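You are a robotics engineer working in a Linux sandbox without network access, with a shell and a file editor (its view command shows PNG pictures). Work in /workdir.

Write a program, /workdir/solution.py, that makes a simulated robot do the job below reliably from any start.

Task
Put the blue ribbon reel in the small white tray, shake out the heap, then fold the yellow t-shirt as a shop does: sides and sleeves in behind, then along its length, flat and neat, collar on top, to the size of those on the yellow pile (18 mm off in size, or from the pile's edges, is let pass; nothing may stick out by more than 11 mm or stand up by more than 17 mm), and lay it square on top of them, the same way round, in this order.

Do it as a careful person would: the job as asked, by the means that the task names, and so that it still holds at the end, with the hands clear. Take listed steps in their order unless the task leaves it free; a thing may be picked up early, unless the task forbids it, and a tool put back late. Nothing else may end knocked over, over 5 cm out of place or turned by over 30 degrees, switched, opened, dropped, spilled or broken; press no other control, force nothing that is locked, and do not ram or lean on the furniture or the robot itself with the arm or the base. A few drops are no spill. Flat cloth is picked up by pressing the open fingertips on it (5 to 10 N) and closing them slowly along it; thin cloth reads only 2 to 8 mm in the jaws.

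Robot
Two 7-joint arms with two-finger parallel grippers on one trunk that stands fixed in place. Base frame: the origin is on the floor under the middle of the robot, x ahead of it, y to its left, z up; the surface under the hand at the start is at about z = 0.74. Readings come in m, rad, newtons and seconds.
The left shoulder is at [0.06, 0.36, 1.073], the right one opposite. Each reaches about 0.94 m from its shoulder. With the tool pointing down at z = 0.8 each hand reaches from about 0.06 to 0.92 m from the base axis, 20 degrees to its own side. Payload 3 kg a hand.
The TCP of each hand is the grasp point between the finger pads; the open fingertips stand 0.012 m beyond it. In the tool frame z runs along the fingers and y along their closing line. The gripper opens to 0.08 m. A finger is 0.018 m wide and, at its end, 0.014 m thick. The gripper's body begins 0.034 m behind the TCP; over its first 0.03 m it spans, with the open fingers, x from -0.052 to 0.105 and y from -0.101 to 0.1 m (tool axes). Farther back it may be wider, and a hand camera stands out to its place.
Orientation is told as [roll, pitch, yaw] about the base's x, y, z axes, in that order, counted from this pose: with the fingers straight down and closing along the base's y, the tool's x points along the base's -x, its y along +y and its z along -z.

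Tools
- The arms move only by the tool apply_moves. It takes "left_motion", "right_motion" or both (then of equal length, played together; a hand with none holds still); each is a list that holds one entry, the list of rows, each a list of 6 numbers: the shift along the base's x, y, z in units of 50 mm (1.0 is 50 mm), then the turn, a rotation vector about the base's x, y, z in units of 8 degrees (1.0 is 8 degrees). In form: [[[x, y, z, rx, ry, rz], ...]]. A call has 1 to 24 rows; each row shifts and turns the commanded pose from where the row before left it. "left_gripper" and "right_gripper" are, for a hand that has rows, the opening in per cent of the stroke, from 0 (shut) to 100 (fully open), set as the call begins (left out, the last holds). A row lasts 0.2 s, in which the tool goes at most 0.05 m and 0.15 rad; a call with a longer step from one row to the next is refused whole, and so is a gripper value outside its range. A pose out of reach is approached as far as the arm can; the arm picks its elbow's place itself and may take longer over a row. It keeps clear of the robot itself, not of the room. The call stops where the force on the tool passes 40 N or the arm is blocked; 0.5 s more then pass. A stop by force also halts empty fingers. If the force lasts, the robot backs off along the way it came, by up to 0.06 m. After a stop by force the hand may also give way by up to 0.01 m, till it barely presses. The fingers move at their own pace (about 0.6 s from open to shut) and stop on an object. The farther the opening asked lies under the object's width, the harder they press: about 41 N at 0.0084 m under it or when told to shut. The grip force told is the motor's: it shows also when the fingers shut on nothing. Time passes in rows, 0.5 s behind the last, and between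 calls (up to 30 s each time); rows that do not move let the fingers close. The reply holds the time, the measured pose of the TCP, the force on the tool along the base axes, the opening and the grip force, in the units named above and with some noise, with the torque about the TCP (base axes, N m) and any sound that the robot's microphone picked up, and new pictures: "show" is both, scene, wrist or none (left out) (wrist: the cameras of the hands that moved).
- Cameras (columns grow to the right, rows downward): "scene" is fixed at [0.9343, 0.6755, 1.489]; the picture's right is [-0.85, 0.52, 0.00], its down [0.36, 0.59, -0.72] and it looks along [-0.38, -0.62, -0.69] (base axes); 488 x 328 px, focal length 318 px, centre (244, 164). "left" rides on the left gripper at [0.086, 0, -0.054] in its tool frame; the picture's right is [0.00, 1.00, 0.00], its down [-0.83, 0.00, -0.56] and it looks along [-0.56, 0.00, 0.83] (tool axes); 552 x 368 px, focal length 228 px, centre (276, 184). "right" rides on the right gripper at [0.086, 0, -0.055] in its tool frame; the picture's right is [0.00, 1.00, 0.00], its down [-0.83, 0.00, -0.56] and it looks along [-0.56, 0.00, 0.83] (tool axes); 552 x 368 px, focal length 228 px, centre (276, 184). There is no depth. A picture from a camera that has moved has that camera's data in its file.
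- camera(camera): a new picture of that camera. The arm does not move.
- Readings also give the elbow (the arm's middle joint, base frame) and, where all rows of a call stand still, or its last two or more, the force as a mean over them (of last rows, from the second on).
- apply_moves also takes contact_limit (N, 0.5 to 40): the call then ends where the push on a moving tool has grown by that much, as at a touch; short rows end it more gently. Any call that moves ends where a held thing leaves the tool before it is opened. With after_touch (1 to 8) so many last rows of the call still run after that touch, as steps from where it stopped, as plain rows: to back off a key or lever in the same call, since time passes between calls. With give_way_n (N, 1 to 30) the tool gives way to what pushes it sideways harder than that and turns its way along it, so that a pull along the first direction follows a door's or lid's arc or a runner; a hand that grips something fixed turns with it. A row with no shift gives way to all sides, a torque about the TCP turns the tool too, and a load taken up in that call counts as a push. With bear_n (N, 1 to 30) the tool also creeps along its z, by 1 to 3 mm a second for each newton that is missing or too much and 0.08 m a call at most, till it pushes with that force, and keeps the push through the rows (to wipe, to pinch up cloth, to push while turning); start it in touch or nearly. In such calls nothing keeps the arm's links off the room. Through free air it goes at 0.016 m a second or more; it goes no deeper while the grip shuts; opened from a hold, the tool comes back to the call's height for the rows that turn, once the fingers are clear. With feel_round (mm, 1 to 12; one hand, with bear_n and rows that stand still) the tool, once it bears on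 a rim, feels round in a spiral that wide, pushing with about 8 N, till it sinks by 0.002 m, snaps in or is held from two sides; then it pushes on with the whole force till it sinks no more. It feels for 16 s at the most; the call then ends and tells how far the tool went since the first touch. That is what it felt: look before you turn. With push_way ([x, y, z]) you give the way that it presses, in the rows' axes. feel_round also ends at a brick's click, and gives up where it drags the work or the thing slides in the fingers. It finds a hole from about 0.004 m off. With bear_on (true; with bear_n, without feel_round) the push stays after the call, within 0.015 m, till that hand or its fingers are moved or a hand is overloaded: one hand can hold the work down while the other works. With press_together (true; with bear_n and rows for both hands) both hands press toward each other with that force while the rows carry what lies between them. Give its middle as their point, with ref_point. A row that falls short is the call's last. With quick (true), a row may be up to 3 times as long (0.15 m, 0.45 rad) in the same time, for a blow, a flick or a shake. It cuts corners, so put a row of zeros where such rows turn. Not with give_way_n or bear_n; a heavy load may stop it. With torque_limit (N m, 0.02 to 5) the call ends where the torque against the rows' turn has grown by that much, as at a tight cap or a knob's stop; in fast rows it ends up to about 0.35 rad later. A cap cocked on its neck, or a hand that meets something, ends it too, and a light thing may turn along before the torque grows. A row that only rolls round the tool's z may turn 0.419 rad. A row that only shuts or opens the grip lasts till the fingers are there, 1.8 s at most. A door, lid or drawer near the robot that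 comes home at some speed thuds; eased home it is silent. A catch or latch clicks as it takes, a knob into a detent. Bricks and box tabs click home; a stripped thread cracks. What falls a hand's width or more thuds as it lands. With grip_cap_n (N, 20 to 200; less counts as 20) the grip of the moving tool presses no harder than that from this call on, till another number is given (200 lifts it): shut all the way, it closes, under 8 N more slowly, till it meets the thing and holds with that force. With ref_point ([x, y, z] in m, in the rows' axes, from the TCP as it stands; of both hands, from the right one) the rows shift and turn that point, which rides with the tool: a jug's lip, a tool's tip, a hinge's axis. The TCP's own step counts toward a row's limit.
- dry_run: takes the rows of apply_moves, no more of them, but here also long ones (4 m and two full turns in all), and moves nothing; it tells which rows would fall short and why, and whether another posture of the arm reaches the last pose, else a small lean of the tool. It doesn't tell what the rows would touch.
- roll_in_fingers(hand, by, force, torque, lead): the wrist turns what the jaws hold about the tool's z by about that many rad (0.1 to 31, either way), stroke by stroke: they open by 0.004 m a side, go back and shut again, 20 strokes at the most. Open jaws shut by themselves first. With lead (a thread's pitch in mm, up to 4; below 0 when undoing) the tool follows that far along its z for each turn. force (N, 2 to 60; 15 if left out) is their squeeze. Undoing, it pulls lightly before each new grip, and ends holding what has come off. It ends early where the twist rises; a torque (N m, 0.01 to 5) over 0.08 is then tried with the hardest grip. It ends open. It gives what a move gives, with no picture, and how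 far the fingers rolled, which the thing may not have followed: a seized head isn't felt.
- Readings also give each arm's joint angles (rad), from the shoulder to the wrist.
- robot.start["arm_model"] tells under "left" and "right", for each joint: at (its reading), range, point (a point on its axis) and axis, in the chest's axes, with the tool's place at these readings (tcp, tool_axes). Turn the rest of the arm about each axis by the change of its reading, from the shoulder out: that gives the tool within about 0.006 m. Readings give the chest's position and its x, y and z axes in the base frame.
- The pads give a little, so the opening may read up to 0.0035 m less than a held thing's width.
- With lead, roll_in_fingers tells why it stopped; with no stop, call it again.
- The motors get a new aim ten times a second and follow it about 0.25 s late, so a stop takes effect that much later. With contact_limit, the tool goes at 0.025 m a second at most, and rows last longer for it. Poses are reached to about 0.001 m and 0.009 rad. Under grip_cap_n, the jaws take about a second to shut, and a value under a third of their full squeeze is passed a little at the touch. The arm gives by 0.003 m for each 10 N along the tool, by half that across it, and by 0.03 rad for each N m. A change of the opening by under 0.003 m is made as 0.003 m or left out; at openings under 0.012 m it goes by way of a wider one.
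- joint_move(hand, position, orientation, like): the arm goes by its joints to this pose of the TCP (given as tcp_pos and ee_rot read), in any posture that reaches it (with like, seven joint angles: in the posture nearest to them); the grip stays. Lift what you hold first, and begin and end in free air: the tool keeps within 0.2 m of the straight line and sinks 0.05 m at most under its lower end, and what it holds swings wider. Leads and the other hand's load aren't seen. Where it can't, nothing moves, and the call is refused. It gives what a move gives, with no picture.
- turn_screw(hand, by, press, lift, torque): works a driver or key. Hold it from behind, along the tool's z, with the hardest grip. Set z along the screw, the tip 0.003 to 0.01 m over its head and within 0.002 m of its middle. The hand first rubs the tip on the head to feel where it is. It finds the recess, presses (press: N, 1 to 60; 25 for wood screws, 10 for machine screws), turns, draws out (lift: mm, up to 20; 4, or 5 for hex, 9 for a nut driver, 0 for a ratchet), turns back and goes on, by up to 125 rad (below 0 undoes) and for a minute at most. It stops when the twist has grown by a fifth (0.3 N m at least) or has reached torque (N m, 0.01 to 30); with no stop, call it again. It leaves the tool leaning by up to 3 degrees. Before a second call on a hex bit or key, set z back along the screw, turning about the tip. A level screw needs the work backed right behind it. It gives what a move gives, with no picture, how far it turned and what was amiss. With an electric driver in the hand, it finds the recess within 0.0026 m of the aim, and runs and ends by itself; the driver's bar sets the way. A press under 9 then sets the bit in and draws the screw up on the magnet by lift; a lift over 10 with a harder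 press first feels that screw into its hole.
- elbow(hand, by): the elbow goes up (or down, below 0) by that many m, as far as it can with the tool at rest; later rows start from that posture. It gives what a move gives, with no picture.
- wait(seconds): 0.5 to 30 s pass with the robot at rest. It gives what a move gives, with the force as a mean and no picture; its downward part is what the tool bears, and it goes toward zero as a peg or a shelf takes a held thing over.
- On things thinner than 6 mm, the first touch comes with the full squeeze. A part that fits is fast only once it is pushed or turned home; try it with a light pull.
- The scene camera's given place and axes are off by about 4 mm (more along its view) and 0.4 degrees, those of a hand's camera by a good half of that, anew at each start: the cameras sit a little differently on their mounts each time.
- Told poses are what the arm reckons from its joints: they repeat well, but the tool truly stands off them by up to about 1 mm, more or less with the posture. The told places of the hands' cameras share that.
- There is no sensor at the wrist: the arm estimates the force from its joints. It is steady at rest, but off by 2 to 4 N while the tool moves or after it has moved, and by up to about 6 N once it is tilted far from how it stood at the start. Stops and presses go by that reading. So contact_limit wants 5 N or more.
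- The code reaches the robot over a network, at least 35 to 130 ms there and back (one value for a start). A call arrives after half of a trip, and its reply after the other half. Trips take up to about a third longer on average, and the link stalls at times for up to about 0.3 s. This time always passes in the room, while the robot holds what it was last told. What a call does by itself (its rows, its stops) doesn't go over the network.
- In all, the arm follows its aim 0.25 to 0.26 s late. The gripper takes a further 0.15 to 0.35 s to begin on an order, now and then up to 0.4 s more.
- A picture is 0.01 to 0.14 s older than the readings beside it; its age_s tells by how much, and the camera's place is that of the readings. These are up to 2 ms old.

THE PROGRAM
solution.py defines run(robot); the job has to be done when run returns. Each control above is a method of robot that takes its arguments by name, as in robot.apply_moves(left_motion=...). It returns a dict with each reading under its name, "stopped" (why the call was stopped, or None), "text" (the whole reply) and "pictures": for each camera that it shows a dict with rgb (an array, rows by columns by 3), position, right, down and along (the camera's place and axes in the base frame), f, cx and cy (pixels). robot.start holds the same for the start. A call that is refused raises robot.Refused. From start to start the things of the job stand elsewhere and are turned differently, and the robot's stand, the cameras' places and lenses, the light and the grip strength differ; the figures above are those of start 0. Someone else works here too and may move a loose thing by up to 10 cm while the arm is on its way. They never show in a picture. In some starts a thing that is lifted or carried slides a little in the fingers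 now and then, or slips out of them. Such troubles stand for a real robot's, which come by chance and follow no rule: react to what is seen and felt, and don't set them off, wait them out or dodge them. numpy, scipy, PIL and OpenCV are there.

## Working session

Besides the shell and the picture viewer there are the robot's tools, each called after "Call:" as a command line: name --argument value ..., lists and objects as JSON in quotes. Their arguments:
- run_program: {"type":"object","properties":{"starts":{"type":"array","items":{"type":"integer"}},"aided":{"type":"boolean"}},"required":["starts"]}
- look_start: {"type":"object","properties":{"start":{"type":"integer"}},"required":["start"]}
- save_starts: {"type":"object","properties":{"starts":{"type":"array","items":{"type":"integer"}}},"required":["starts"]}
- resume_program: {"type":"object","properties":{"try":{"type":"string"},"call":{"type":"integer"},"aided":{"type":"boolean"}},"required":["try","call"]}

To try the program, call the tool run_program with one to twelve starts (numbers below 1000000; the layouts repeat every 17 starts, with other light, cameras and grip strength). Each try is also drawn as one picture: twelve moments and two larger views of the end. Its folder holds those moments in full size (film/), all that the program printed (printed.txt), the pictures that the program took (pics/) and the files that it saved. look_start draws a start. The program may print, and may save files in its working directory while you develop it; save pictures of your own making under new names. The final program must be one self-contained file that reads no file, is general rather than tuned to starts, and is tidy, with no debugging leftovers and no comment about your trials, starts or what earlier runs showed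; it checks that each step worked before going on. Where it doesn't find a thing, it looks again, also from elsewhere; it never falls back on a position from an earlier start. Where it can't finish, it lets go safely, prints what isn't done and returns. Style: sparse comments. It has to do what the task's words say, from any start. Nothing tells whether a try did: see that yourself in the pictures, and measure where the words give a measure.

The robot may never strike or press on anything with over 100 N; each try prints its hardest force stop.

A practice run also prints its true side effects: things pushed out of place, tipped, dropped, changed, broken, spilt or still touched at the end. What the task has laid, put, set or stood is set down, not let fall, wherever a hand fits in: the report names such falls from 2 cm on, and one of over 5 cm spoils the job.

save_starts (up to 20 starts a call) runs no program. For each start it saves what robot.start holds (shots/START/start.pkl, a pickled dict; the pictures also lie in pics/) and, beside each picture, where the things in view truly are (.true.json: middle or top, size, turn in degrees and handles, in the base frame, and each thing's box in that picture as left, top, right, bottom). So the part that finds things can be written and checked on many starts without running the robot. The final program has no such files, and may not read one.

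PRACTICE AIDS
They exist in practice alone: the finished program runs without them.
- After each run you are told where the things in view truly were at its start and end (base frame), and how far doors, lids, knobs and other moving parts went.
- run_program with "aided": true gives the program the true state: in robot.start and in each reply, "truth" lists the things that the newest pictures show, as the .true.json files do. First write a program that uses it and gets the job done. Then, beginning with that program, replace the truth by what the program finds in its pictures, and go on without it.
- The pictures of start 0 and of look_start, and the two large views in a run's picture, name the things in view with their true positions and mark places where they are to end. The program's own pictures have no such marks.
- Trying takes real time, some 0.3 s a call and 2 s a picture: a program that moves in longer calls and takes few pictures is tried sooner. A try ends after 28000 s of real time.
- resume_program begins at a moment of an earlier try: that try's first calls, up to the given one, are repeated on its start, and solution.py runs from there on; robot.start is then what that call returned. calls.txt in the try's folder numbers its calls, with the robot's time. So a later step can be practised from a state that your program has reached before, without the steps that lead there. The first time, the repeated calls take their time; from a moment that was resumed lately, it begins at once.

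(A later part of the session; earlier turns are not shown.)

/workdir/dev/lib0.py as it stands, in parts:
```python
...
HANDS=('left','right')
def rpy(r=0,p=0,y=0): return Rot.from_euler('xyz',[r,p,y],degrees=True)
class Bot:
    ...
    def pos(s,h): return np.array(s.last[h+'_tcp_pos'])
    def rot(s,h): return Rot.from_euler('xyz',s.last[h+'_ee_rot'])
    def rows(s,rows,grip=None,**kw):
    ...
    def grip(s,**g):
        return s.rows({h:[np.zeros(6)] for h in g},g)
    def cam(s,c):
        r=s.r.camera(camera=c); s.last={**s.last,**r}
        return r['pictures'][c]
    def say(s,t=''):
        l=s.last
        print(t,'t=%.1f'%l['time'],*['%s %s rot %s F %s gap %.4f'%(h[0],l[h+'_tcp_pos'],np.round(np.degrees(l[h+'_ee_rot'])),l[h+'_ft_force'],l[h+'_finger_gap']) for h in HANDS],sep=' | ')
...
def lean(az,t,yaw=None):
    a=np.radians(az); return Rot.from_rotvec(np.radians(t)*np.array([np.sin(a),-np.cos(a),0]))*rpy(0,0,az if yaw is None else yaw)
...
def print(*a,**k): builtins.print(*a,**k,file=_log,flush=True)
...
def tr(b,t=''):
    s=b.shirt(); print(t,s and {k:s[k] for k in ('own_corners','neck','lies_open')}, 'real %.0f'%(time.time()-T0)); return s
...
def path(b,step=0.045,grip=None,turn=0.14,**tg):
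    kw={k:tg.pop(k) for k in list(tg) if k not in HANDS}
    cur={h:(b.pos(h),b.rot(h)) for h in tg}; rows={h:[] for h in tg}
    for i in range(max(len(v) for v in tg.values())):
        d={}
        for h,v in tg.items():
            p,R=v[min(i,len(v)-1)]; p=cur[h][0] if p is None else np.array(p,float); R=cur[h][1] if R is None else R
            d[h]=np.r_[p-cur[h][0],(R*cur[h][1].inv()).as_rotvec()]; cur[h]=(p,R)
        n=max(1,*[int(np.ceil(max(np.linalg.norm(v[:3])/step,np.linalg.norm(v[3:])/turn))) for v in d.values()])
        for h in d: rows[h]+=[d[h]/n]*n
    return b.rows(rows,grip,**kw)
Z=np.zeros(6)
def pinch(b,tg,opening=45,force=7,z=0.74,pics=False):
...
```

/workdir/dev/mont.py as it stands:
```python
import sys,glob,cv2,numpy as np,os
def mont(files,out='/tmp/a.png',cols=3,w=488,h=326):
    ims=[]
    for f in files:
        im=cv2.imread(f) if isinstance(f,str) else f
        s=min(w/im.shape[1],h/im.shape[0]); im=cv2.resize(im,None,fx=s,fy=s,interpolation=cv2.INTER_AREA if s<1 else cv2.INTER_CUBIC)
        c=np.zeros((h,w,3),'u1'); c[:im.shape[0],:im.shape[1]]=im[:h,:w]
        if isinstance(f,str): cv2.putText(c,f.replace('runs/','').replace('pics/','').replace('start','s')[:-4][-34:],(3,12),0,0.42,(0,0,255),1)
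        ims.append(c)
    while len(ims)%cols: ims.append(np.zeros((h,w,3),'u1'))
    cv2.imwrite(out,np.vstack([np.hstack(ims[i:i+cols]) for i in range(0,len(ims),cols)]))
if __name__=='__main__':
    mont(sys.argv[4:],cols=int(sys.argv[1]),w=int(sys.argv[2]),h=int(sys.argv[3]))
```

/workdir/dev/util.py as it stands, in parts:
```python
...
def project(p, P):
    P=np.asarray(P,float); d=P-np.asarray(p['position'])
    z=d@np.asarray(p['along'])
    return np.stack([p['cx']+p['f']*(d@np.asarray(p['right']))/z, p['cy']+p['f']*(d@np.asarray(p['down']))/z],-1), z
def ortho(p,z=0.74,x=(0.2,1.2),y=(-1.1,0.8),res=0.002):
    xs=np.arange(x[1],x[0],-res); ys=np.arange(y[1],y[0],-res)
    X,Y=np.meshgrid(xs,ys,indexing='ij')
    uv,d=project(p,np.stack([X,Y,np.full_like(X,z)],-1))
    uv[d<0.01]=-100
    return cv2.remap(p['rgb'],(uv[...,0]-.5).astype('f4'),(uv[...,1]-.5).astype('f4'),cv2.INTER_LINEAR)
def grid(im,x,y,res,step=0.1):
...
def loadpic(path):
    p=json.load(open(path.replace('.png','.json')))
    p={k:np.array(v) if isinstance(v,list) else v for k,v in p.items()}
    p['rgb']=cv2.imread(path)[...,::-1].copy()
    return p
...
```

View /tmp/b.png

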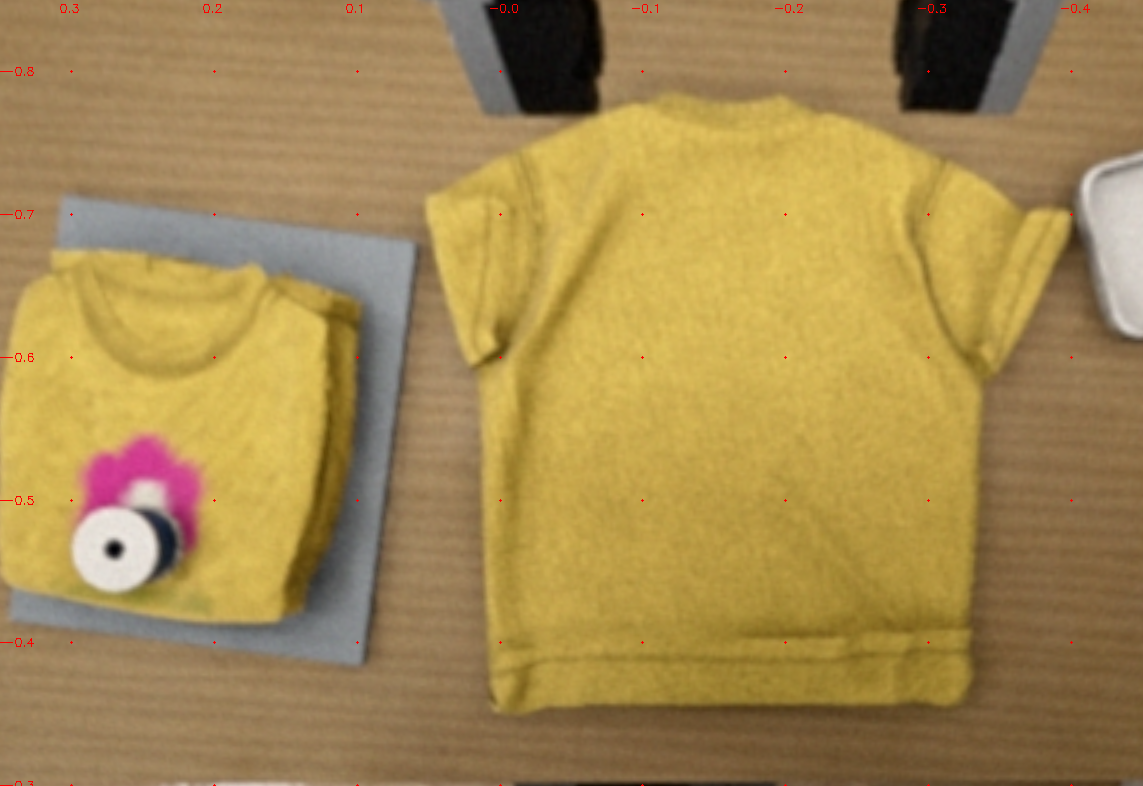

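```bash
cd /workdir; tail -16 runs/006_start13/calls.txt; cat dev/lib0.py > solution.py; cat >> solution.py <<'EOF'
def top(b,t,y=-0.2):
    path(b,left=[(b.pos('left')*[1,1,0]+[0,0,max(0.86,b.pos('left')[2])],None),([0.5,0.15,1.0],rpy(0,0,-30))],
         right=[(b.pos('right')*[1,1,0]+[0,0,max(0.86,b.pos('right')[2])],None),([0.6,y,1.1],rpy(0,22,0))])
    b.cam('right'); b.say(t); return tr(b,t)
def run(robot):
    b=Bot(robot)
    if 'left_tcp_pos' not in b.last: b.last=robot.wait(seconds=0.5)
    def at(x,z,t,d=0.30,yc=-0.19): return {h:([x,yc+s*d/2,z],lean(0,t,0) if h=='right' else lean(-20,t,-10)) for h,s in (('left',1),('right',-1))}
    def both(*w,**k): return path(b,**{h:[a[h] for a in w] for h in HANDS},**k)
    both(at(0.37,1.25,10),at(0.37,1.19,10),at(0.42,1.1,10),at(0.72,0.82,15),at(0.81,0.77,20)); b.say('laid'); tr(b)
    b.grip(left=50,right=50)
    top(b,'flat')
EOF
```

```text
61 96.0 s camera
62 96.0 s camera
63 99.3 s apply_moves
64 99.3 s camera
65 102.0 s apply_moves
66 102.0 s camera
67 107.1 s apply_moves
68 107.1 s camera
69 107.2 s camera
70 108.3 s apply_moves
71 111.5 s apply_moves
72 111.5 s camera
73 111.6 s camera
74 111.6 s camera
75 112.9 s apply_moves
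76 113.0 s camera
```

Call:
resume_program --try "006_start13" --call 66 --aided true

```text
start 13: the program ran to its end; ended at 114 s after 4 calls; force stops 0; side effects: none; picture: runs/007_start13/film.png
truly, at the start (base frame, m): blue ribbon reel middle [0.48, 0.21, 0.8], turned -98.0 degrees; small white tray top [0.681, -0.468, 0.744], turned -75.0 degrees; yellow t-shirt middle [0.746, 0.473, 0.775], its own corners (two of the hem, then the upper outer ends) [[0.807, 0.494, 0.741], [0.753, 0.451, 0.741], [0.642, 0.491, 0.742], [0.724, 0.514, 0.741]], the middle of its top edge [0.731, 0.495, 0.817], 17% lying open; folded yellow t-shirt middle [0.546, 0.201, 0.779], turned -97.0 degrees; folded yellow t-shirt middle [0.552, 0.196, 0.758], turned -98.0 degrees; grey pile mat middle [0.55, 0.201, 0.744], turned -98.0 degrees
truly, at the end (base frame, m): blue ribbon reel middle [0.478, 0.212, 0.8], turned -97.0 degrees; small white tray top [0.681, -0.468, 0.744], turned -75.0 degrees; yellow t-shirt middle [0.588, -0.188, 0.745], its own corners (two of the hem, then the upper outer ends) [[0.849, -0.354, 0.742], [0.828, -0.022, 0.742], [0.466, -0.019, 0.741], [0.508, -0.366, 0.741]], the middle of its top edge [0.367, -0.192, 0.742], 91% lying open; folded yellow t-shirt middle [0.546, 0.208, 0.779], turned -96.0 degrees; folded yellow t-shirt middle [0.551, 0.196, 0.758], turned -99.0 degrees; grey pile mat middle [0.55, 0.201, 0.744], turned -98.0 degrees
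```

```bash
cd /workdir; d=$(ls -d runs/* | tail -1); echo $d; cut -c1-250 $d/log.txt; tail -3 $d/calls.txt; cat > dev/top.py <<'EOF'
import sys; sys.path.insert(0,'/workdir/dev')
from util import *
from mont import mont
x=tuple(map(float,sys.argv[1].split(',')[:2])); y=tuple(map(float,sys.argv[1].split(',')[2:4])); res=float(sys.argv[2]); cols=int(sys.argv[3])
z=float(sys.argv[1].split(',')[4]) if sys.argv[1].count(',')>3 else 0.745
ims=[grid(ortho(loadpic(f),z,x,y,res),x,y,res,0.1)[...,::-1].copy() for f in sys.argv[4:]]
mont(ims,cols=cols,w=ims[0].shape[1],h=ims[0].shape[0])
EOF
python3 dev/top.py 0.25,0.9,-0.55,0.2 0.001 1 $(ls $d/pics/*.png | tail -1)
```

```text
runs/007_start13
laid | t=108.2 | l [0.8102, -0.0397, 0.7717] rot [ -3. -19.  -9.] F [-1.2, -0.8, -1.0] gap 0.0042 | r [0.8109, -0.3402, 0.7709] rot [  0. -20.  -0.] F [-0.8, 0.7, -0.5] gap 0.0034
 {'own_corners': [[0.843, -0.35, 0.765], [0.82, -0.038, 0.75], [0.466, -0.019, 0.741], [0.509, -0.366, 0.741]], 'neck': [0.367, -0.192, 0.742], 'lies_open': 0.9} real 109
flat | t=113.7 | l [0.5006, 0.1501, 1.0006] rot [ -0.   0. -30.] F [-0.4, 0.0, 1.3] gap 0.0401 | r [0.6003, -0.2003, 1.0993] rot [-0. 22.  0.] F [-1.4, 0.0, 0.6] gap 0.0403
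flat {'own_corners': [[0.849, -0.354, 0.742], [0.828, -0.022, 0.742], [0.466, -0.019, 0.741], [0.508, -0.366, 0.741]], 'neck': [0.367, -0.192, 0.742], 'lies_open': 0.91} real 119
68 110.1 s apply_moves
69 113.7 s apply_moves
70 113.7 s camera
```

View /tmp/a.png

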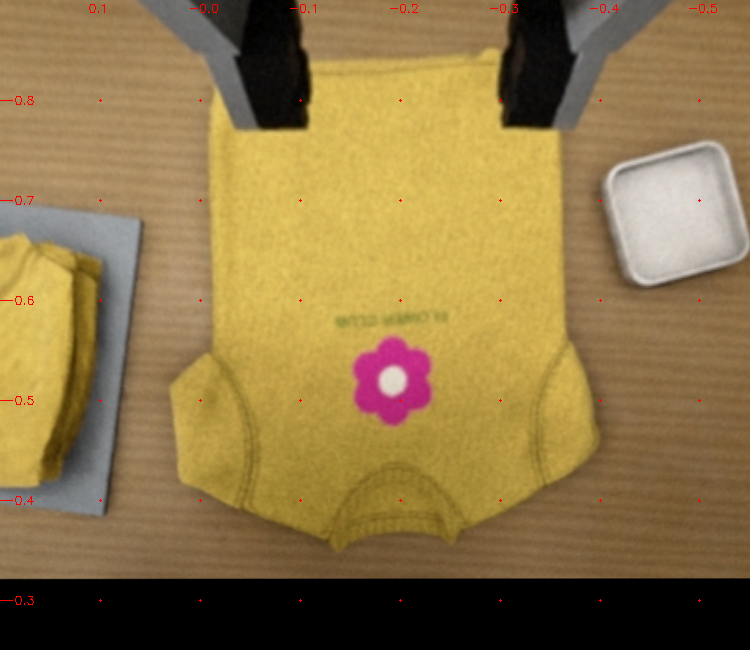

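```bash
cd /workdir; cat dev/lib0.py > solution.py; cat >> solution.py <<'EOF'
def top(b,t,y=-0.2,x=0.66):
    path(b,left=[(b.pos('left')*[1,1,0]+[0,0,max(0.86,b.pos('left')[2])],None),([0.5,0.15,0.95],None)],
         right=[(b.pos('right')*[1,1,0]+[0,0,max(0.86,b.pos('right')[2])],None),([x,y,1.1],rpy(0,18,0))])
    b.cam('right'); b.say(t); return tr(b,t)
def rx(a): return rpy(a,0,0)
def pinch2(b,h,p,R,opening,mode):
    path(b,grip={h:opening},**{h:[([p[0],p[1],0.84],R),([p[0],p[1],0.7575],R)]})
    b.rows({h:[Z]*2},bear_n=7); b.say('pressed')
    if mode==0: b.rows({h:[Z]},{h:0},bear_n=7)
    if mode==1: b.rows({h:[Z]},{h:0})
    b.say('pinched'); b.cam(h)
def fold(b,h,p0,p1,hgt,R0,Rm,R1,sweep,zend=0.772):
    p0=np.r_[p0,0.756]; p1=np.r_[p1,zend]; d=p1-p0; up=np.array([0,0,1.])
    path(b,step=0.02,**{h:[(p0+0.18*d+0.7*hgt*up,R0),(p0+0.5*d+hgt*up,Rm),(p0+0.85*d+0.55*hgt*up,R1),(p1,R1)]}); b.cam(h); b.cam('scene'); b.say('folded')
    b.grip(**{h:45}); b.cam(h)
    u=d*[1,1,0]/np.linalg.norm(d[:2])
    path(b,step=0.02,**{h:[(p1+sweep*u+[0,0,0.001],R1),(p1+sweep*u+[0,0,0.06],R1)]})
def run(robot):
    b=Bot(robot)
    if 'left_tcp_pos' not in b.last: b.last=robot.wait(seconds=0.5)
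    yc=-0.19; vf=0.1075
    path(b,right=[([0.5,-0.4,0.9],rpy())],left=[([0.47,0.01,0.9],rpy(0,0,90))])
    R=rpy(0,0,90); pinch2(b,'left',[0.47,0.012],R,40,1)
    fold(b,'left',[0.47,0.012],[0.47,yc+2*vf-0.202-0.01],0.07,R,R,rx(20)*R,0.0)
    path(b,left=[([0.6,0.05,0.88],rpy(0,0,0))])
    R=rpy(0,-18,0); pinch2(b,'left',[0.812,-0.028],R,38,1)
    fold(b,'left',[0.812,-0.028],[0.812,yc+2*vf-0.162-0.005],0.035,R,R,rx(10)*R,0.03)
    top(b,'leftside')
    R=rpy(); pinch2(b,'right',[0.47,-0.385],R,40,0)
    fold(b,'right',[0.47,-0.385],[0.47,yc-2*vf+0.195+0.005],0.065,R,R,rx(-18)*R,0.03,0.776)
    R=rpy(0,0,-45); pinch2(b,'right',[0.838,-0.346],R,38,0)
    fold(b,'right',[0.838,-0.346],[0.838,yc-2*vf+0.156+0.005],0.035,R,rpy(),rpy(0,0,35),0.0)
    top(b,'rightside')
EOF
```

```text
(no output)
```

Call:
resume_program --try "007_start13" --call 70 --aided true

```text
start 13: the program ran to its end; ended at 170 s after 46 calls; force stops 1, the hardest at 40 N; side effects: none; picture: runs/008_start13/film.png
truly, at the start (base frame, m): blue ribbon reel middle [0.48, 0.21, 0.8], turned -98.0 degrees; small white tray top [0.681, -0.468, 0.744], turned -75.0 degrees; yellow t-shirt middle [0.746, 0.473, 0.775], its own corners (two of the hem, then the upper outer ends) [[0.807, 0.494, 0.741], [0.753, 0.451, 0.741], [0.642, 0.491, 0.742], [0.724, 0.514, 0.741]], the middle of its top edge [0.731, 0.495, 0.817], 17% lying open; folded yellow t-shirt middle [0.546, 0.201, 0.779], turned -97.0 degrees; folded yellow t-shirt middle [0.552, 0.196, 0.758], turned -98.0 degrees; grey pile mat middle [0.55, 0.201, 0.744], turned -98.0 degrees
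truly, at the end (base frame, m): blue ribbon reel middle [0.478, 0.212, 0.8], turned -97.0 degrees; small white tray top [0.681, -0.468, 0.744], turned -75.0 degrees; yellow t-shirt middle [0.58, -0.183, 0.749], its own corners (two of the hem, then the upper outer ends) [[0.851, -0.275, 0.753], [0.785, -0.013, 0.742], [0.477, -0.124, 0.754], [0.497, -0.235, 0.779]], the middle of its top edge [0.368, -0.193, 0.742], 60% lying open; folded yellow t-shirt middle [0.546, 0.208, 0.779], turned -96.0 degrees; folded yellow t-shirt middle [0.551, 0.196, 0.758], turned -99.0 degrees; grey pile mat middle [0.55, 0.201, 0.744], turned -98.0 degrees; small white tray middle [0.681, -0.468, 0.75], turned -75.0 degrees
```

```bash
cd /workdir; d=$(ls -d runs/* | tail -1); echo $d; cut -c1-200 $d/log.txt; tail -1 $d/calls.txt; python3 dev/mont.py 4 380 254 $(ls $d/pics/*.png | tail -18 | grep -v scene)
```

```text
runs/008_start13
pressed | t=120.5 | l [0.4699, 0.0129, 0.7556] rot [ 0. -0. 90.] F [-1.6, -1.2, 5.2] gap 0.0321 | r [0.4999, -0.3985, 0.8999] rot [-0. -0. -0.] F [0.6, 1.6, 0.7] gap 0.0403
pinched | t=126.0 | l [0.4701, 0.0126, 0.7556] rot [ 0.  0. 90.] F [-0.9, -1.2, 4.0] gap 0.0048 | r [0.4999, -0.3985, 0.8999] rot [-0. -0. -0.] F [0.5, 1.4, 0.7] gap 0.0403
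folded | t=129.0 | l [0.4696, -0.1341, 0.8153] rot [ -0. -13.  90.] F [-0.7, -0.9, 0.9] gap 0.0046 | r [0.4999, -0.3988, 0.8998] rot [-0. -0. -0.] F [0.9, 1.2, 0.7] gap 0.0403
pressed | t=137.3 | l [0.8118, -0.0262, 0.7544] rot [ -0. -18.   0.] F [-1.0, -0.6, 1.3] gap 0.0307 | r [0.4997, -0.3988, 0.8998] rot [-0. -0.  0.] F [0.9, 0.8, 0.4] gap 0.0403
pinched | t=138.6 | l [0.8117, -0.026, 0.7542] rot [ -0. -18.   0.] F [-0.7, -0.3, -0.4] gap 0.0000 | r [0.4996, -0.3989, 0.8998] rot [-0. -0. -0.] F [1.0, 0.7, 0.2] gap 0.0403
folded | t=139.6 | l [0.8106, -0.0312, 0.7616] rot [ -0. -18.   0.] F [-0.7, 0.2, 1.8] gap 0.0000 | r [0.4996, -0.3989, 0.8998] rot [-0. -0. -0.] F [1.1, 0.6, 0.2] gap 0.0403
leftside | t=145.0 | l [0.4999, 0.1497, 0.9496] rot [ -0. -18.   0.] F [-0.8, -1.1, 0.8] gap 0.0359 | r [0.66, -0.2006, 1.0996] rot [ 0. 18.  0.] F [-0.2, 0.5, -0.2] gap 0.0403
leftside {'own_corners': [[0.848, -0.348, 0.742], [0.785, -0.013, 0.742], [0.479, -0.14, 0.756], [0.508, -0.366, 0.741]], 'neck': [0.368, -0.191, 0.742], 'lies_open': 0.75} real 118
pressed | t=148.7 | l [0.4997, 0.1495, 0.9501] rot [ -0. -18.   0.] F [-1.7, 0.4, 1.9] gap 0.0359 | r [0.4697, -0.3848, 0.7566] rot [ 0. -0. -0.] F [-0.7, -0.8, 6.3] gap 0.0321
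pinched | t=149.9 | l [0.4998, 0.1496, 0.95] rot [ -0. -18.   0.] F [-1.6, 0.5, 1.9] gap 0.0359 | r [0.47, -0.3844, 0.7567] rot [ 0.  0. -0.] F [-0.1, 1.2, 7.0] gap 0.0034
folded | t=153.3 | l [0.5, 0.1495, 0.9499] rot [ -0. -18.   0.] F [-1.2, 1.2, 2.0] gap 0.0359 | r [0.4697, -0.2048, 0.7728] rot [-18.   0.   1.] F [-0.5, 0.2, 1.3] gap 0.0032
pressed | t=160.2 | l [0.4999, 0.1496, 0.9501] rot [ -0. -18.   0.] F [-0.2, -0.4, 1.5] gap 0.0359 | r [0.8383, -0.3462, 0.753] rot [  0.  -0. -45.] F [-2.4, 1.3, 5.9] gap 0.0307
STOP stopped in row 1 (right hand): the force on the tool passed its limit at 40 N (the readings are from after the stop); the commanded pose is now the measured one
pinched | t=161.2 | l [0.5, 0.1496, 0.9501] rot [ -0. -18.   0.] F [0.0, -0.1, 1.1] gap 0.0359 | r [0.8391, -0.3457, 0.7532] rot [  0.  -0. -45.] F [-1.6, 2.6, 3.0] gap 0.0000
folded | t=165.0 | l [0.5001, 0.1496, 0.95] rot [ -0. -18.   0.] F [0.4, -0.2, 1.1] gap 0.0359 | r [0.8376, -0.2449, 0.7718] rot [-0.  0. 35.] F [-1.0, -0.3, 1.6] gap 0.0120
rightside | t=169.8 | l [0.5001, 0.1499, 0.9498] rot [ -0. -18.   0.] F [-0.6, 0.7, 0.7] gap 0.0359 | r [0.6603, -0.1999, 1.0988] rot [ 0. 18. -0.] F [-0.3, 0.4, -0.6] gap 0.0359
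rightside {'own_corners': [[0.851, -0.275, 0.753], [0.785, -0.013, 0.742], [0.477, -0.124, 0.754], [0.497, -0.235, 0.779]], 'neck': [0.368, -0.193, 0.742], 'lies_open': 0.6} real 197
116 169.8 s camera
```

View /tmp/a.png

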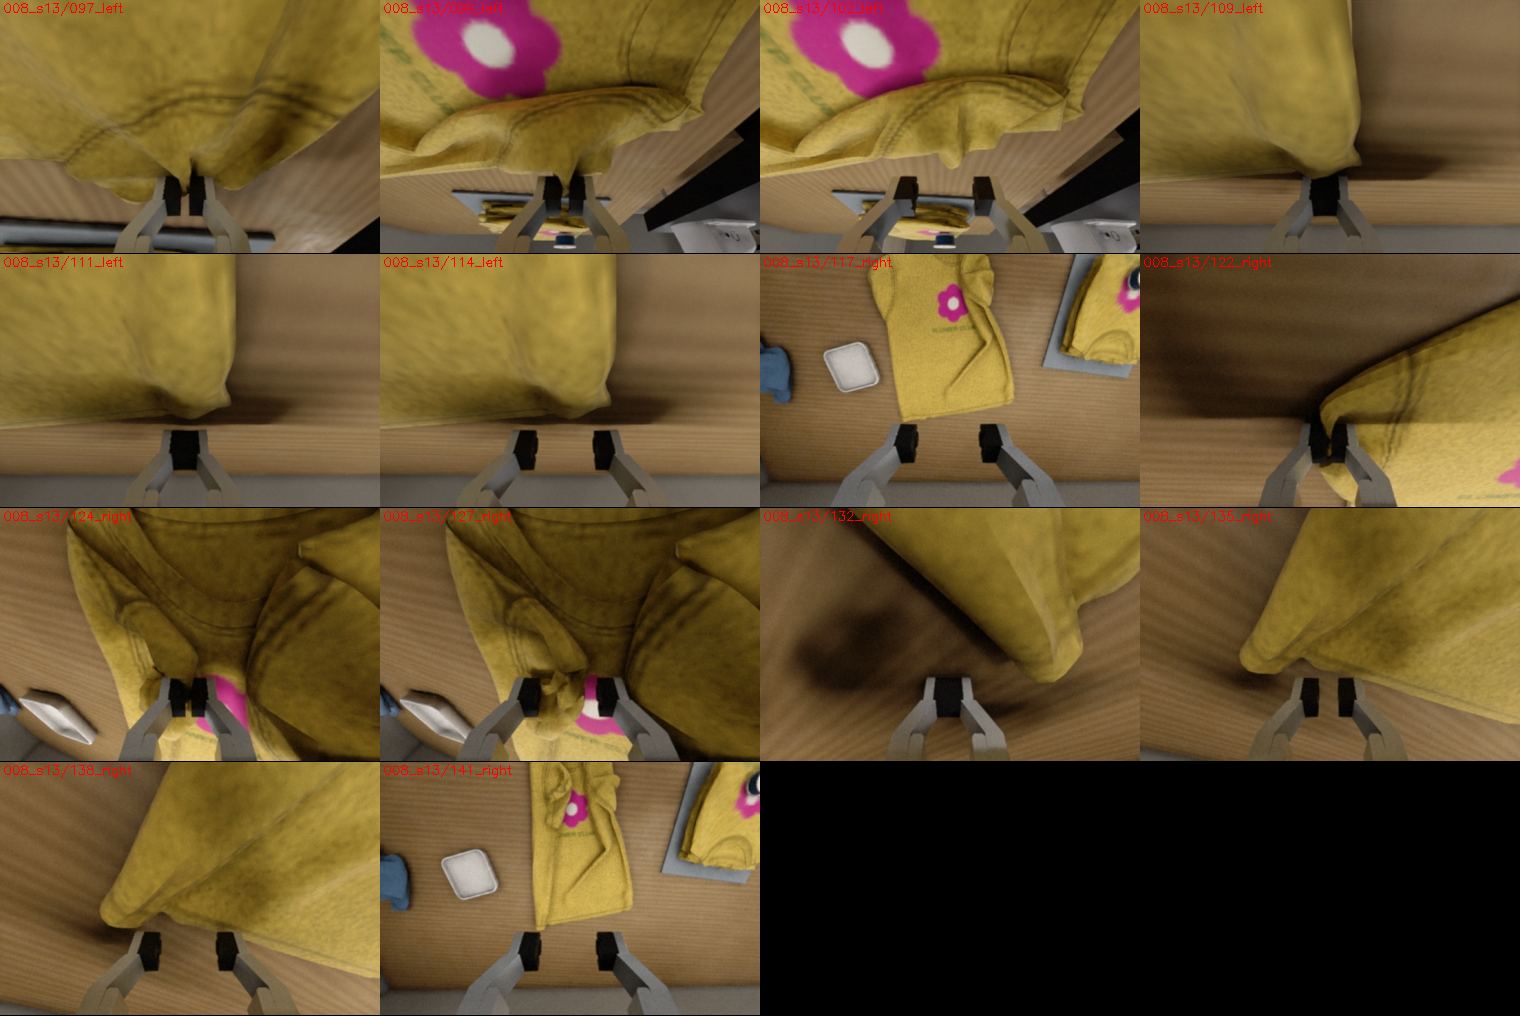

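```bash
cd /workdir; d=runs/008_start13; python3 dev/top.py 0.33,0.9,-0.45,0.1 0.0008 2 $d/pics/117_right.png $d/pics/141_right.png
```

```text
(no output)
```

View /tmp/a.png

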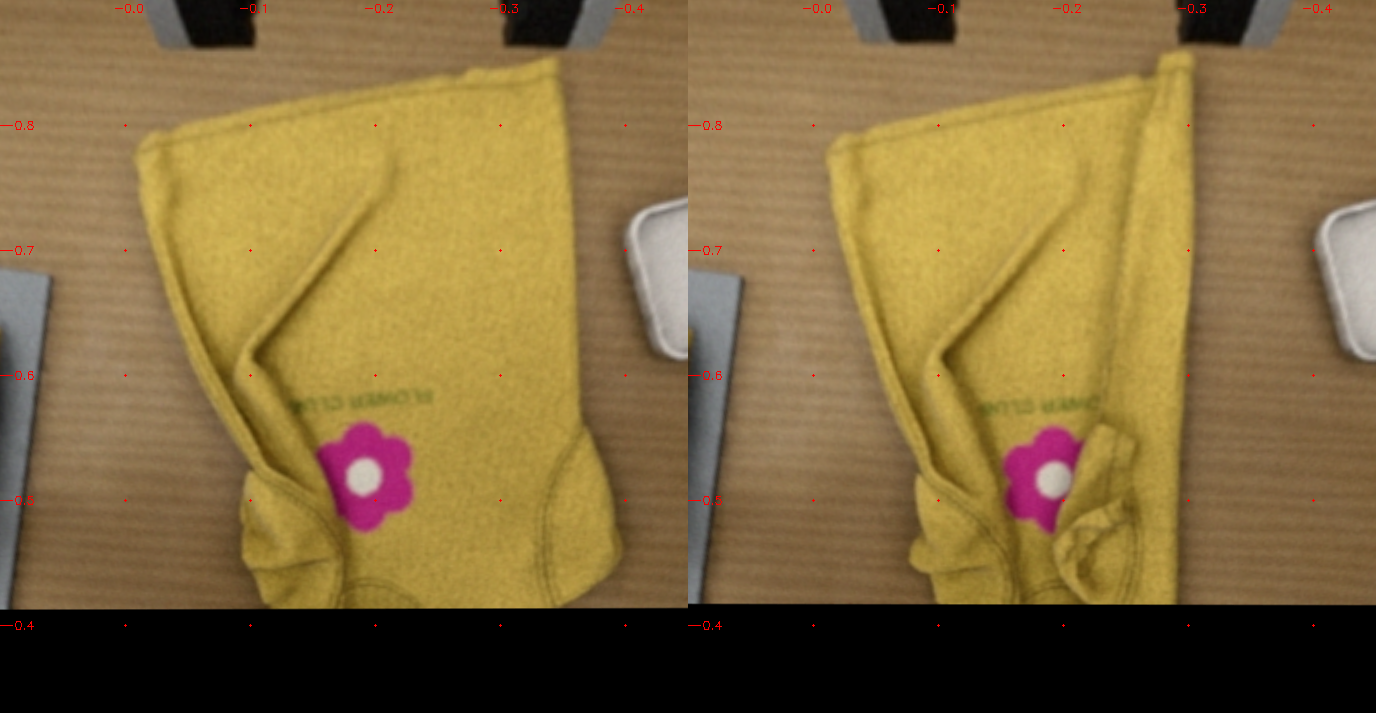

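```bash
cd /workdir; python3 - <<'EOF'
s=open('dev/lib0.py').read()
s=s.replace("""    return b.rows(rows,grip,**kw)
Z=""","""    r=b.rows(rows,grip,**kw)
    for h in tg:
        e=np.linalg.norm(cur[h][0]-b.pos(h)); er=(cur[h][1]*b.rot(h).inv()).magnitude()
        if e>0.006 or er>0.06: print('SHORT',h,round(e,3),round(er,2),[l for l in r['text'].split('\\n') if ': [' not in l and 'finger_' not in l])
    return r
Z=""")
s+='''
def top(b,t,y=-0.2,x=0.62,z=1.15):
    path(b,left=[(b.pos('left')*[1,1,0]+[0,0,max(0.88,b.pos('left')[2])],None),([0.5,0.2,0.98],None)],
         right=[(b.pos('right')*[1,1,0]+[0,0,max(0.88,b.pos('right')[2])],None),([x,y,z],rpy(0,18,0))],grip={'right':100})
    b.cam('right'); b.say(t); return tr(b,t)
def rx(a): return rpy(a,0,0)
def ry(a): return rpy(0,a,0)
def pinch2(b,tg,opening,z=0.74,force=7):
    path(b,grip={h:opening for h in tg},**{h:[([p[0],p[1],z+0.1],R),([p[0],p[1],z+0.02],R)] for h,(p,R) in tg.items()})
    b.rows({h:[Z]*2 for h in tg},bear_n=force); b.say('pressed')
    b.rows({h:[Z] for h in tg},{h:0 for h in tg},bear_n=force)
    b.say('pinched'); [b.cam(h) for h in tg]
'''
open('dev/lib0.py','w').write(s)
EOF
cat dev/lib0.py > solution.py; cat >> solution.py <<'EOF'
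def side(b,h,s,p0,y1,R0,zs,sweep):
    pinch2(b,{h:(p0,R0)},40)
    p0=np.r_[p0,0.756]; p1=np.array([p0[0],y1,0.773]); d=p1-p0; up=np.array([0,0,1.]); hgt=0.062; R1=rx(18*s)
    path(b,step=0.025,**{h:[(p0+0.18*d+0.7*hgt*up,rpy()),(p0+0.5*d+hgt*up,rpy()),(p0+0.85*d+0.55*hgt*up,R1),(p1,R1)]}); b.cam(h); b.say('folded')
    b.grip(**{h:70}); b.cam(h)
    R2=rx(-12*s)
    path(b,step=0.02,**{h:[([p1[0],y1,zs],R2),([p1[0],y1-s*sweep,zs],R2)]}); b.say('swept'); b.cam(h)
    path(b,**{h:[(b.pos(h)+[0,-s*0.01,0.08],rpy())]})
def run(robot):
    b=Bot(robot)
    if 'left_tcp_pos' not in b.last: b.last=robot.wait(seconds=0.5)
    yc=-0.19; vf=0.1075
    path(b,right=[([0.5,-0.5,0.95],rpy())],left=[([0.49,0.01,0.9],rpy())])
    side(b,'left',1,[0.49,0.018],yc+2*vf-0.208-0.005,rx(-3)*rpy(),0.772,0.06)
    top(b,'leftside')
    side(b,'right',-1,[0.48,-0.385],yc-2*vf+0.195+0.005,rpy(),0.776,0.06)
    top(b,'rightside')
EOF
python3 -c "
from scipy.spatial.transform import Rotation as R
print(R.from_euler('x',3,degrees=True).apply([0,0.1,0]))"; sed -i 's/rx(-3)\*rpy()/rx(3)/' solution.py
```

```text
[0.         0.09986295 0.0052336 ]
```

Call:
resume_program --try "007_start13" --call 70 --aided true

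```text
start 13: the program ran to its end; ended at 149 s after 27 calls; force stops 0; side effects: none; picture: runs/009_start13/film.png
truly, at the start (base frame, m): blue ribbon reel middle [0.48, 0.21, 0.8], turned -98.0 degrees; small white tray top [0.681, -0.468, 0.744], turned -75.0 degrees; yellow t-shirt middle [0.746, 0.473, 0.775], its own corners (two of the hem, then the upper outer ends) [[0.807, 0.494, 0.741], [0.753, 0.451, 0.741], [0.642, 0.491, 0.742], [0.724, 0.514, 0.741]], the middle of its top edge [0.731, 0.495, 0.817], 17% lying open; folded yellow t-shirt middle [0.546, 0.201, 0.779], turned -97.0 degrees; folded yellow t-shirt middle [0.552, 0.196, 0.758], turned -98.0 degrees; grey pile mat middle [0.55, 0.201, 0.744], turned -98.0 degrees
truly, at the end (base frame, m): blue ribbon reel middle [0.478, 0.212, 0.8], turned -97.0 degrees; small white tray top [0.681, -0.468, 0.744], turned -75.0 degrees; yellow t-shirt middle [0.587, -0.187, 0.747], its own corners (two of the hem, then the upper outer ends) [[0.851, -0.278, 0.753], [0.792, -0.021, 0.742], [0.488, -0.167, 0.758], [0.504, -0.206, 0.771]], the middle of its top edge [0.37, -0.191, 0.742], 59% lying open; folded yellow t-shirt middle [0.546, 0.208, 0.779], turned -96.0 degrees; folded yellow t-shirt middle [0.551, 0.196, 0.758], turned -99.0 degrees; grey pile mat middle [0.55, 0.201, 0.744], turned -98.0 degrees
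```

```bash
cd /workdir; d=$(ls -d runs/* | tail -1); echo $d; cut -c1-300 $d/log.txt; tail -1 $d/calls.txt; python3 dev/mont.py 4 380 254 $(ls $d/pics/*.png | tail -10 | grep -v scene); cp /tmp/a.png /tmp/b.png;  python3 dev/top.py 0.33,0.9,-0.45,0.1 0.0008 2 $(ls $d/pics/*.png | tail -1)
```

```text
runs/009_start13
pressed | t=119.2 | l [0.4901, 0.0184, 0.7584] rot [ 2. -0. -0.] F [-1.4, -0.2, 3.4] gap 0.0321 | r [0.5004, -0.4983, 0.9498] rot [0. 0. 0.] F [0.2, 1.3, 0.3] gap 0.0403
pinched | t=120.7 | l [0.49, 0.0181, 0.7575] rot [ 3. -0. -0.] F [-1.9, -0.9, 5.6] gap 0.0021 | r [0.5004, -0.4984, 0.9498] rot [0. 0. 0.] F [0.2, 1.4, 0.2] gap 0.0403
folded | t=123.9 | l [0.4899, -0.1875, 0.7717] rot [18.  0.  0.] F [-1.2, -1.0, 1.3] gap 0.0021 | r [0.5004, -0.4984, 0.9497] rot [0. 0. 0.] F [0.5, 0.9, 0.4] gap 0.0403
swept | t=128.2 | l [0.49, -0.2475, 0.7715] rot [-12.   0.  -0.] F [0.6, -0.7, 0.9] gap 0.0559 | r [0.5005, -0.4984, 0.9497] rot [0. 0. 0.] F [0.2, 2.0, 1.1] gap 0.0403
leftside | t=133.1 | l [0.4989, 0.1993, 0.9803] rot [ 0. -0.  0.] F [-0.5, 0.2, 0.6] gap 0.0559 | r [0.6194, -0.2018, 1.1501] rot [ 0. 18. -0.] F [-1.9, 2.0, 0.6] gap 0.0800
leftside {'own_corners': [[0.848, -0.352, 0.742], [0.792, -0.021, 0.742], [0.485, -0.198, 0.763], [0.508, -0.367, 0.741]], 'neck': [0.371, -0.188, 0.742], 'lies_open': 0.75} real 158
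pressed | t=137.6 | l [0.4989, 0.1994, 0.9803] rot [ 0. -0.  0.] F [-0.3, -0.8, 0.8] gap 0.0559 | r [0.4791, -0.385, 0.7585] rot [-0.  0.  0.] F [-1.6, 0.8, 4.3] gap 0.0315
pinched | t=139.1 | l [0.4989, 0.1994, 0.9803] rot [ 0. -0.  0.] F [-0.3, -0.9, 1.0] gap 0.0559 | r [0.4795, -0.3836, 0.7583] rot [ 0. -0.  0.] F [-1.3, 2.7, 5.9] gap 0.0029
folded | t=142.1 | l [0.4991, 0.1992, 0.9803] rot [ 0. -0.  0.] F [-1.4, -0.1, 0.5] gap 0.0559 | r [0.4794, -0.2061, 0.7706] rot [-18.   0.  -0.] F [-1.3, -1.1, 1.7] gap 0.0027
swept | t=145.5 | l [0.4991, 0.1992, 0.9803] rot [ 0. -0.  0.] F [-0.3, -0.8, 1.2] gap 0.0559 | r [0.4802, -0.1447, 0.7755] rot [12.  0. -0.] F [0.4, -0.1, -0.4] gap 0.0554
rightside | t=148.8 | l [0.5009, 0.2001, 0.9797] rot [ 0. -0.  0.] F [0.6, 0.4, 1.2] gap 0.0559 | r [0.6203, -0.2003, 1.1506] rot [-0. 18.  0.] F [-1.3, -0.8, -1.7] gap 0.0800
rightside {'own_corners': [[0.851, -0.278, 0.753], [0.792, -0.021, 0.742], [0.488, -0.167, 0.758], [0.504, -0.206, 0.771]], 'neck': [0.37, -0.191, 0.742], 'lies_open': 0.59} real 234
97 148.9 s camera
```

View /tmp/b.png

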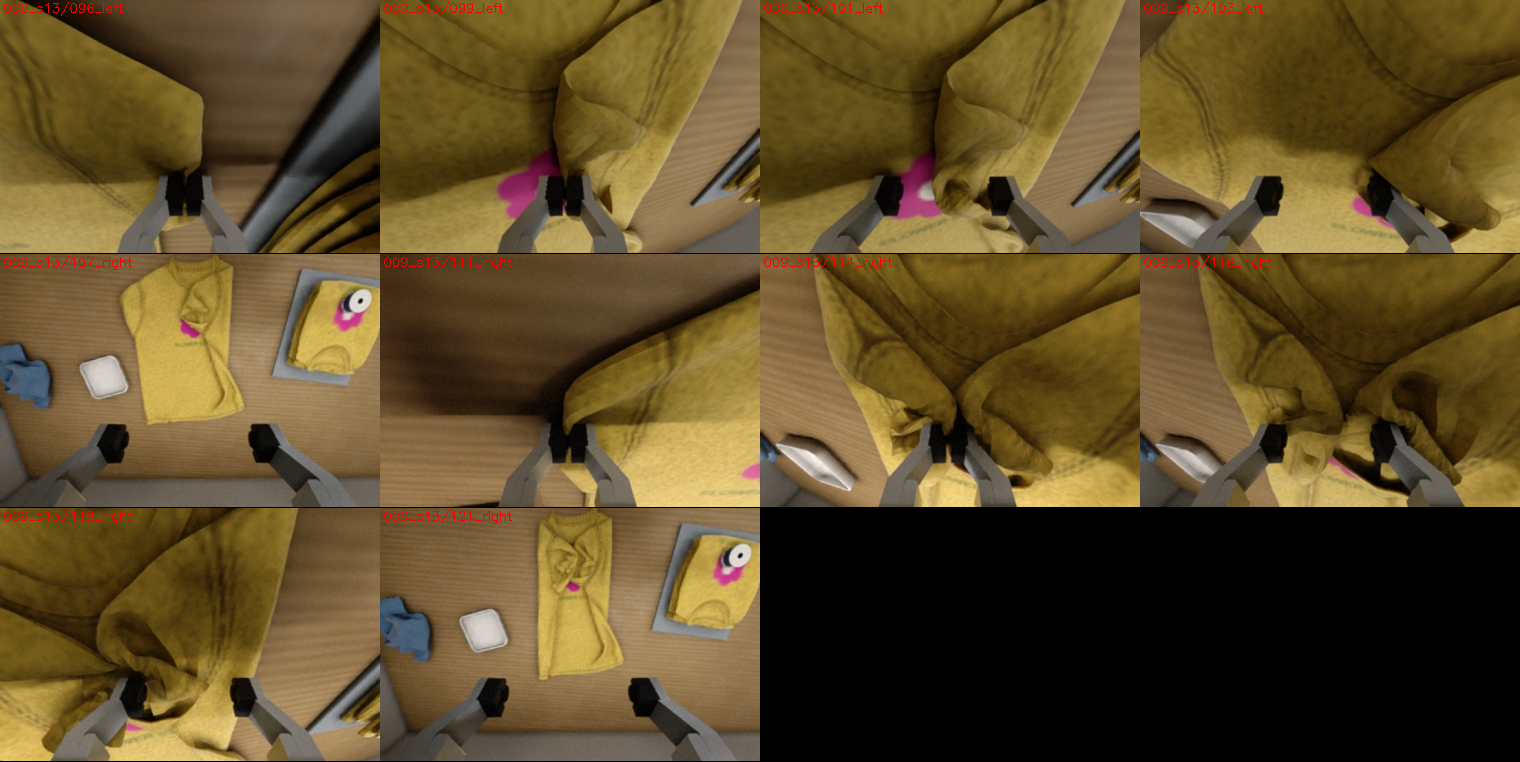

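```bash
cd /workdir; cat > /tmp/col.py <<'EOF'
import sys; sys.path.insert(0,'/workdir/dev')
from util import *
def truth(s):
    T={}
    for c in ['scene','left','right']:
        for t in json.load(open(f'shots/{s}/pics/000_{c}.true.json'))['things']:
            k=t['name']+('_top' if 'top' in t else '')
            if k=='folded yellow t-shirt' and t['centre'][2]<0.77: continue
            T[k]=t
    return T
def samp(p,P):
    uv,z=project(p,P); uv=uv.astype(int); H,W=p['rgb'].shape[:2]
    k=(z>0)&(uv[:,0]>=0)&(uv[:,0]<W)&(uv[:,1]>=0)&(uv[:,1]<H)
    if k.sum()<10: return None
    return np.median(p['rgb'][uv[k,1],uv[k,0]],0)
g=np.array([(a,b,0) for a in np.linspace(-1,1,7) for b in np.linspace(-1,1,7)])
def f(c): 
    if c is None: return ' '*27
    l=np.log(c+1); return '%3d %3d %3d (%5.2f %5.2f)  '%(*c,l[1]-l[0],l[1]-l[2])
if __name__=='__main__':
  for s in range(17):
    d=pickle.load(open(f'shots/{s}/start.pkl','rb')); T=truth(s)
    m=np.array(T['grey pile mat']['centre'])
    print(s,'tray',T.get('small white tray_top',{}).get('top'),T.get('small white tray_top',{}).get('yaw'))
    for c in ['left','right']:
        p=d['pictures'][c]
        print('    ',c[0],f(samp(p,m+[0.04,0,0.045]+g*0.06)),f(samp(p,np.array([m[0]+0.2,m[1]+(0.1 if c=='left' else -0.2),0.74])+g*0.03)))
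EOF
python3 /tmp/col.py
```

```text
0 tray [0.671, -0.472, 0.744] -53.0
     l 213 193 106 (-0.10  0.60)   188 161 114 (-0.15  0.34)  
     r 224 198 103 (-0.12  0.65)   208 175 125 (-0.17  0.33)  
1 tray [0.73, -0.496, 0.744] -74.0
     l 182 152  72 (-0.18  0.74)   143 114  73 (-0.22  0.44)  
     r 201 170  81 (-0.17  0.73)   162 132  88 (-0.20  0.40)  
2 tray [0.651, -0.435, 0.744] -114.0
     l 189 157  68 (-0.19  0.82)   174 140  99 (-0.22  0.34)  
     r 178 149  61 (-0.18  0.88)   171 143  99 (-0.18  0.36)  
3 tray [0.639, -0.71, 0.744] -63.0
     l 196 172  83 (-0.13  0.72)   160 136  93 (-0.16  0.38)  
     r 217 179  82 (-0.19  0.77)   168 132  88 (-0.24  0.40)  
4 tray [0.685, -0.465, 0.744] -69.0
     l 207 177  88 (-0.16  0.69)   175 142  99 (-0.21  0.36)  
     r 234 199  93 (-0.16  0.76)   203 166 117 (-0.20  0.35)  
5 tray [0.685, -0.526, 0.744] -61.0
     l 213 186  99 (-0.13  0.63)   170 139 101 (-0.20  0.32)  
     r 213 192  97 (-0.10  0.67)   171 146 109 (-0.16  0.29)  
6 tray [0.715, -0.345, 0.744] -95.0
     l 197 174  91 (-0.12  0.64)   155 132  95 (-0.16  0.33)  
     r 179 159  80 (-0.12  0.68)   149 126  93 (-0.17  0.30)  
7 tray [0.758, -0.529, 0.744] -93.0
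     l 206 174  79 (-0.17  0.78)   165 136  92 (-0.19  0.39)  
     r 197 175  85 (-0.12  0.72)   166 144 102 (-0.14  0.34)  
8 tray [0.64, -0.453, 0.744] -75.0
     l 179 154  71 (-0.15  0.77)   158 132  93 (-0.18  0.35)  
     r 173 158  79 (-0.09  0.68)   163 144 105 (-0.12  0.31)  
9 tray [0.628, -0.473, 0.744] -113.0
     l 223 202  99 (-0.10  0.71)   181 154 111 (-0.16  0.32)  
     r                             186 153 108 (-0.19  0.35)  
10 tray [0.715, -0.567, 0.744] -56.0
     l 218 196 106 (-0.11  0.61)   171 143  99 (-0.18  0.36)  
     r 242 209 107 (-0.15  0.66)   206 169 117 (-0.20  0.37)  
11 tray [0.741, -0.538, 0.744] -85.0
     l 231 199 101 (-0.15  0.67)   171 140  95 (-0.20  0.38)  
     r 214 181  93 (-0.17  0.66)   168 135  95 (-0.22  0.35)  
12 tray [0.768, -0.56, 0.744] -106.0
     l 211 187  88 (-0.12  0.75)   165 139  95 (-0.17  0.38)  
     r 214 187  98 (-0.13  0.64)   184 151 101 (-0.20  0.40)  
13 tray [0.681, -0.468, 0.744] -75.0
     l 187 162  81 (-0.14  0.69)   140 114  76 (-0.20  0.40)  
     r 191 157  80 (-0.19  0.67)   150 123  85 (-0.20  0.37)  
14 tray [0.676, -0.526, 0.744] -86.0
     l 245 219 117 (-0.11  0.62)   198 167 120 (-0.17  0.33)  
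     r 213 187  91 (-0.13  0.71)   178 146 104 (-0.20  0.34)  
15 tray [0.725, -0.792, 0.744] -70.0
     l 192 158  70 (-0.19  0.81)   147 114  70 (-0.25  0.48)  
     r 222 185  83 (-0.18  0.79)   161 127  81 (-0.24  0.45)  
16 tray [0.728, -0.524, 0.744] -120.0
     l 229 188  88 (-0.20  0.75)   172 135  86 (-0.24  0.45)  
     r 207 173  82 (-0.18  0.74)   164 131  86 (-0.22  0.42)  
```

```bash
cd /workdir; cat > /tmp/idx.py <<'EOF'
import sys; sys.path.insert(0,'/workdir/dev')
from util import *
from mont import mont
ims=[]
for f in sys.argv[1:]:
    rgb=loadpic(f)['rgb']
    l=np.log(cv2.GaussianBlur(rgb.astype('f4'),(0,0),0.7)+4)
    gb=l[...,1]-l[...,2]; gr=l[...,1]-l[...,0]
    y=np.minimum(gb+2*gr,gb-0.2)
    ims+=[rgb[...,::-1].copy(),cv2.applyColorMap(np.clip((y+0.1)/0.65*255,0,255).astype('u1'),cv2.COLORMAP_JET)]
mont(ims,cols=4,w=380,h=254)
EOF
python3 /tmp/idx.py runs/009_start13/pics/121_right.png runs/005_start13/pics/015_right.png runs/005_start13/pics/025_left.png runs/005_start0/pics/041_right.png runs/006_start13/pics/070_right.png shots/15/pics/000_left.png shots/2/pics/000_right.png shots/14/pics/000_scene.png
```

```text
(no output)
```

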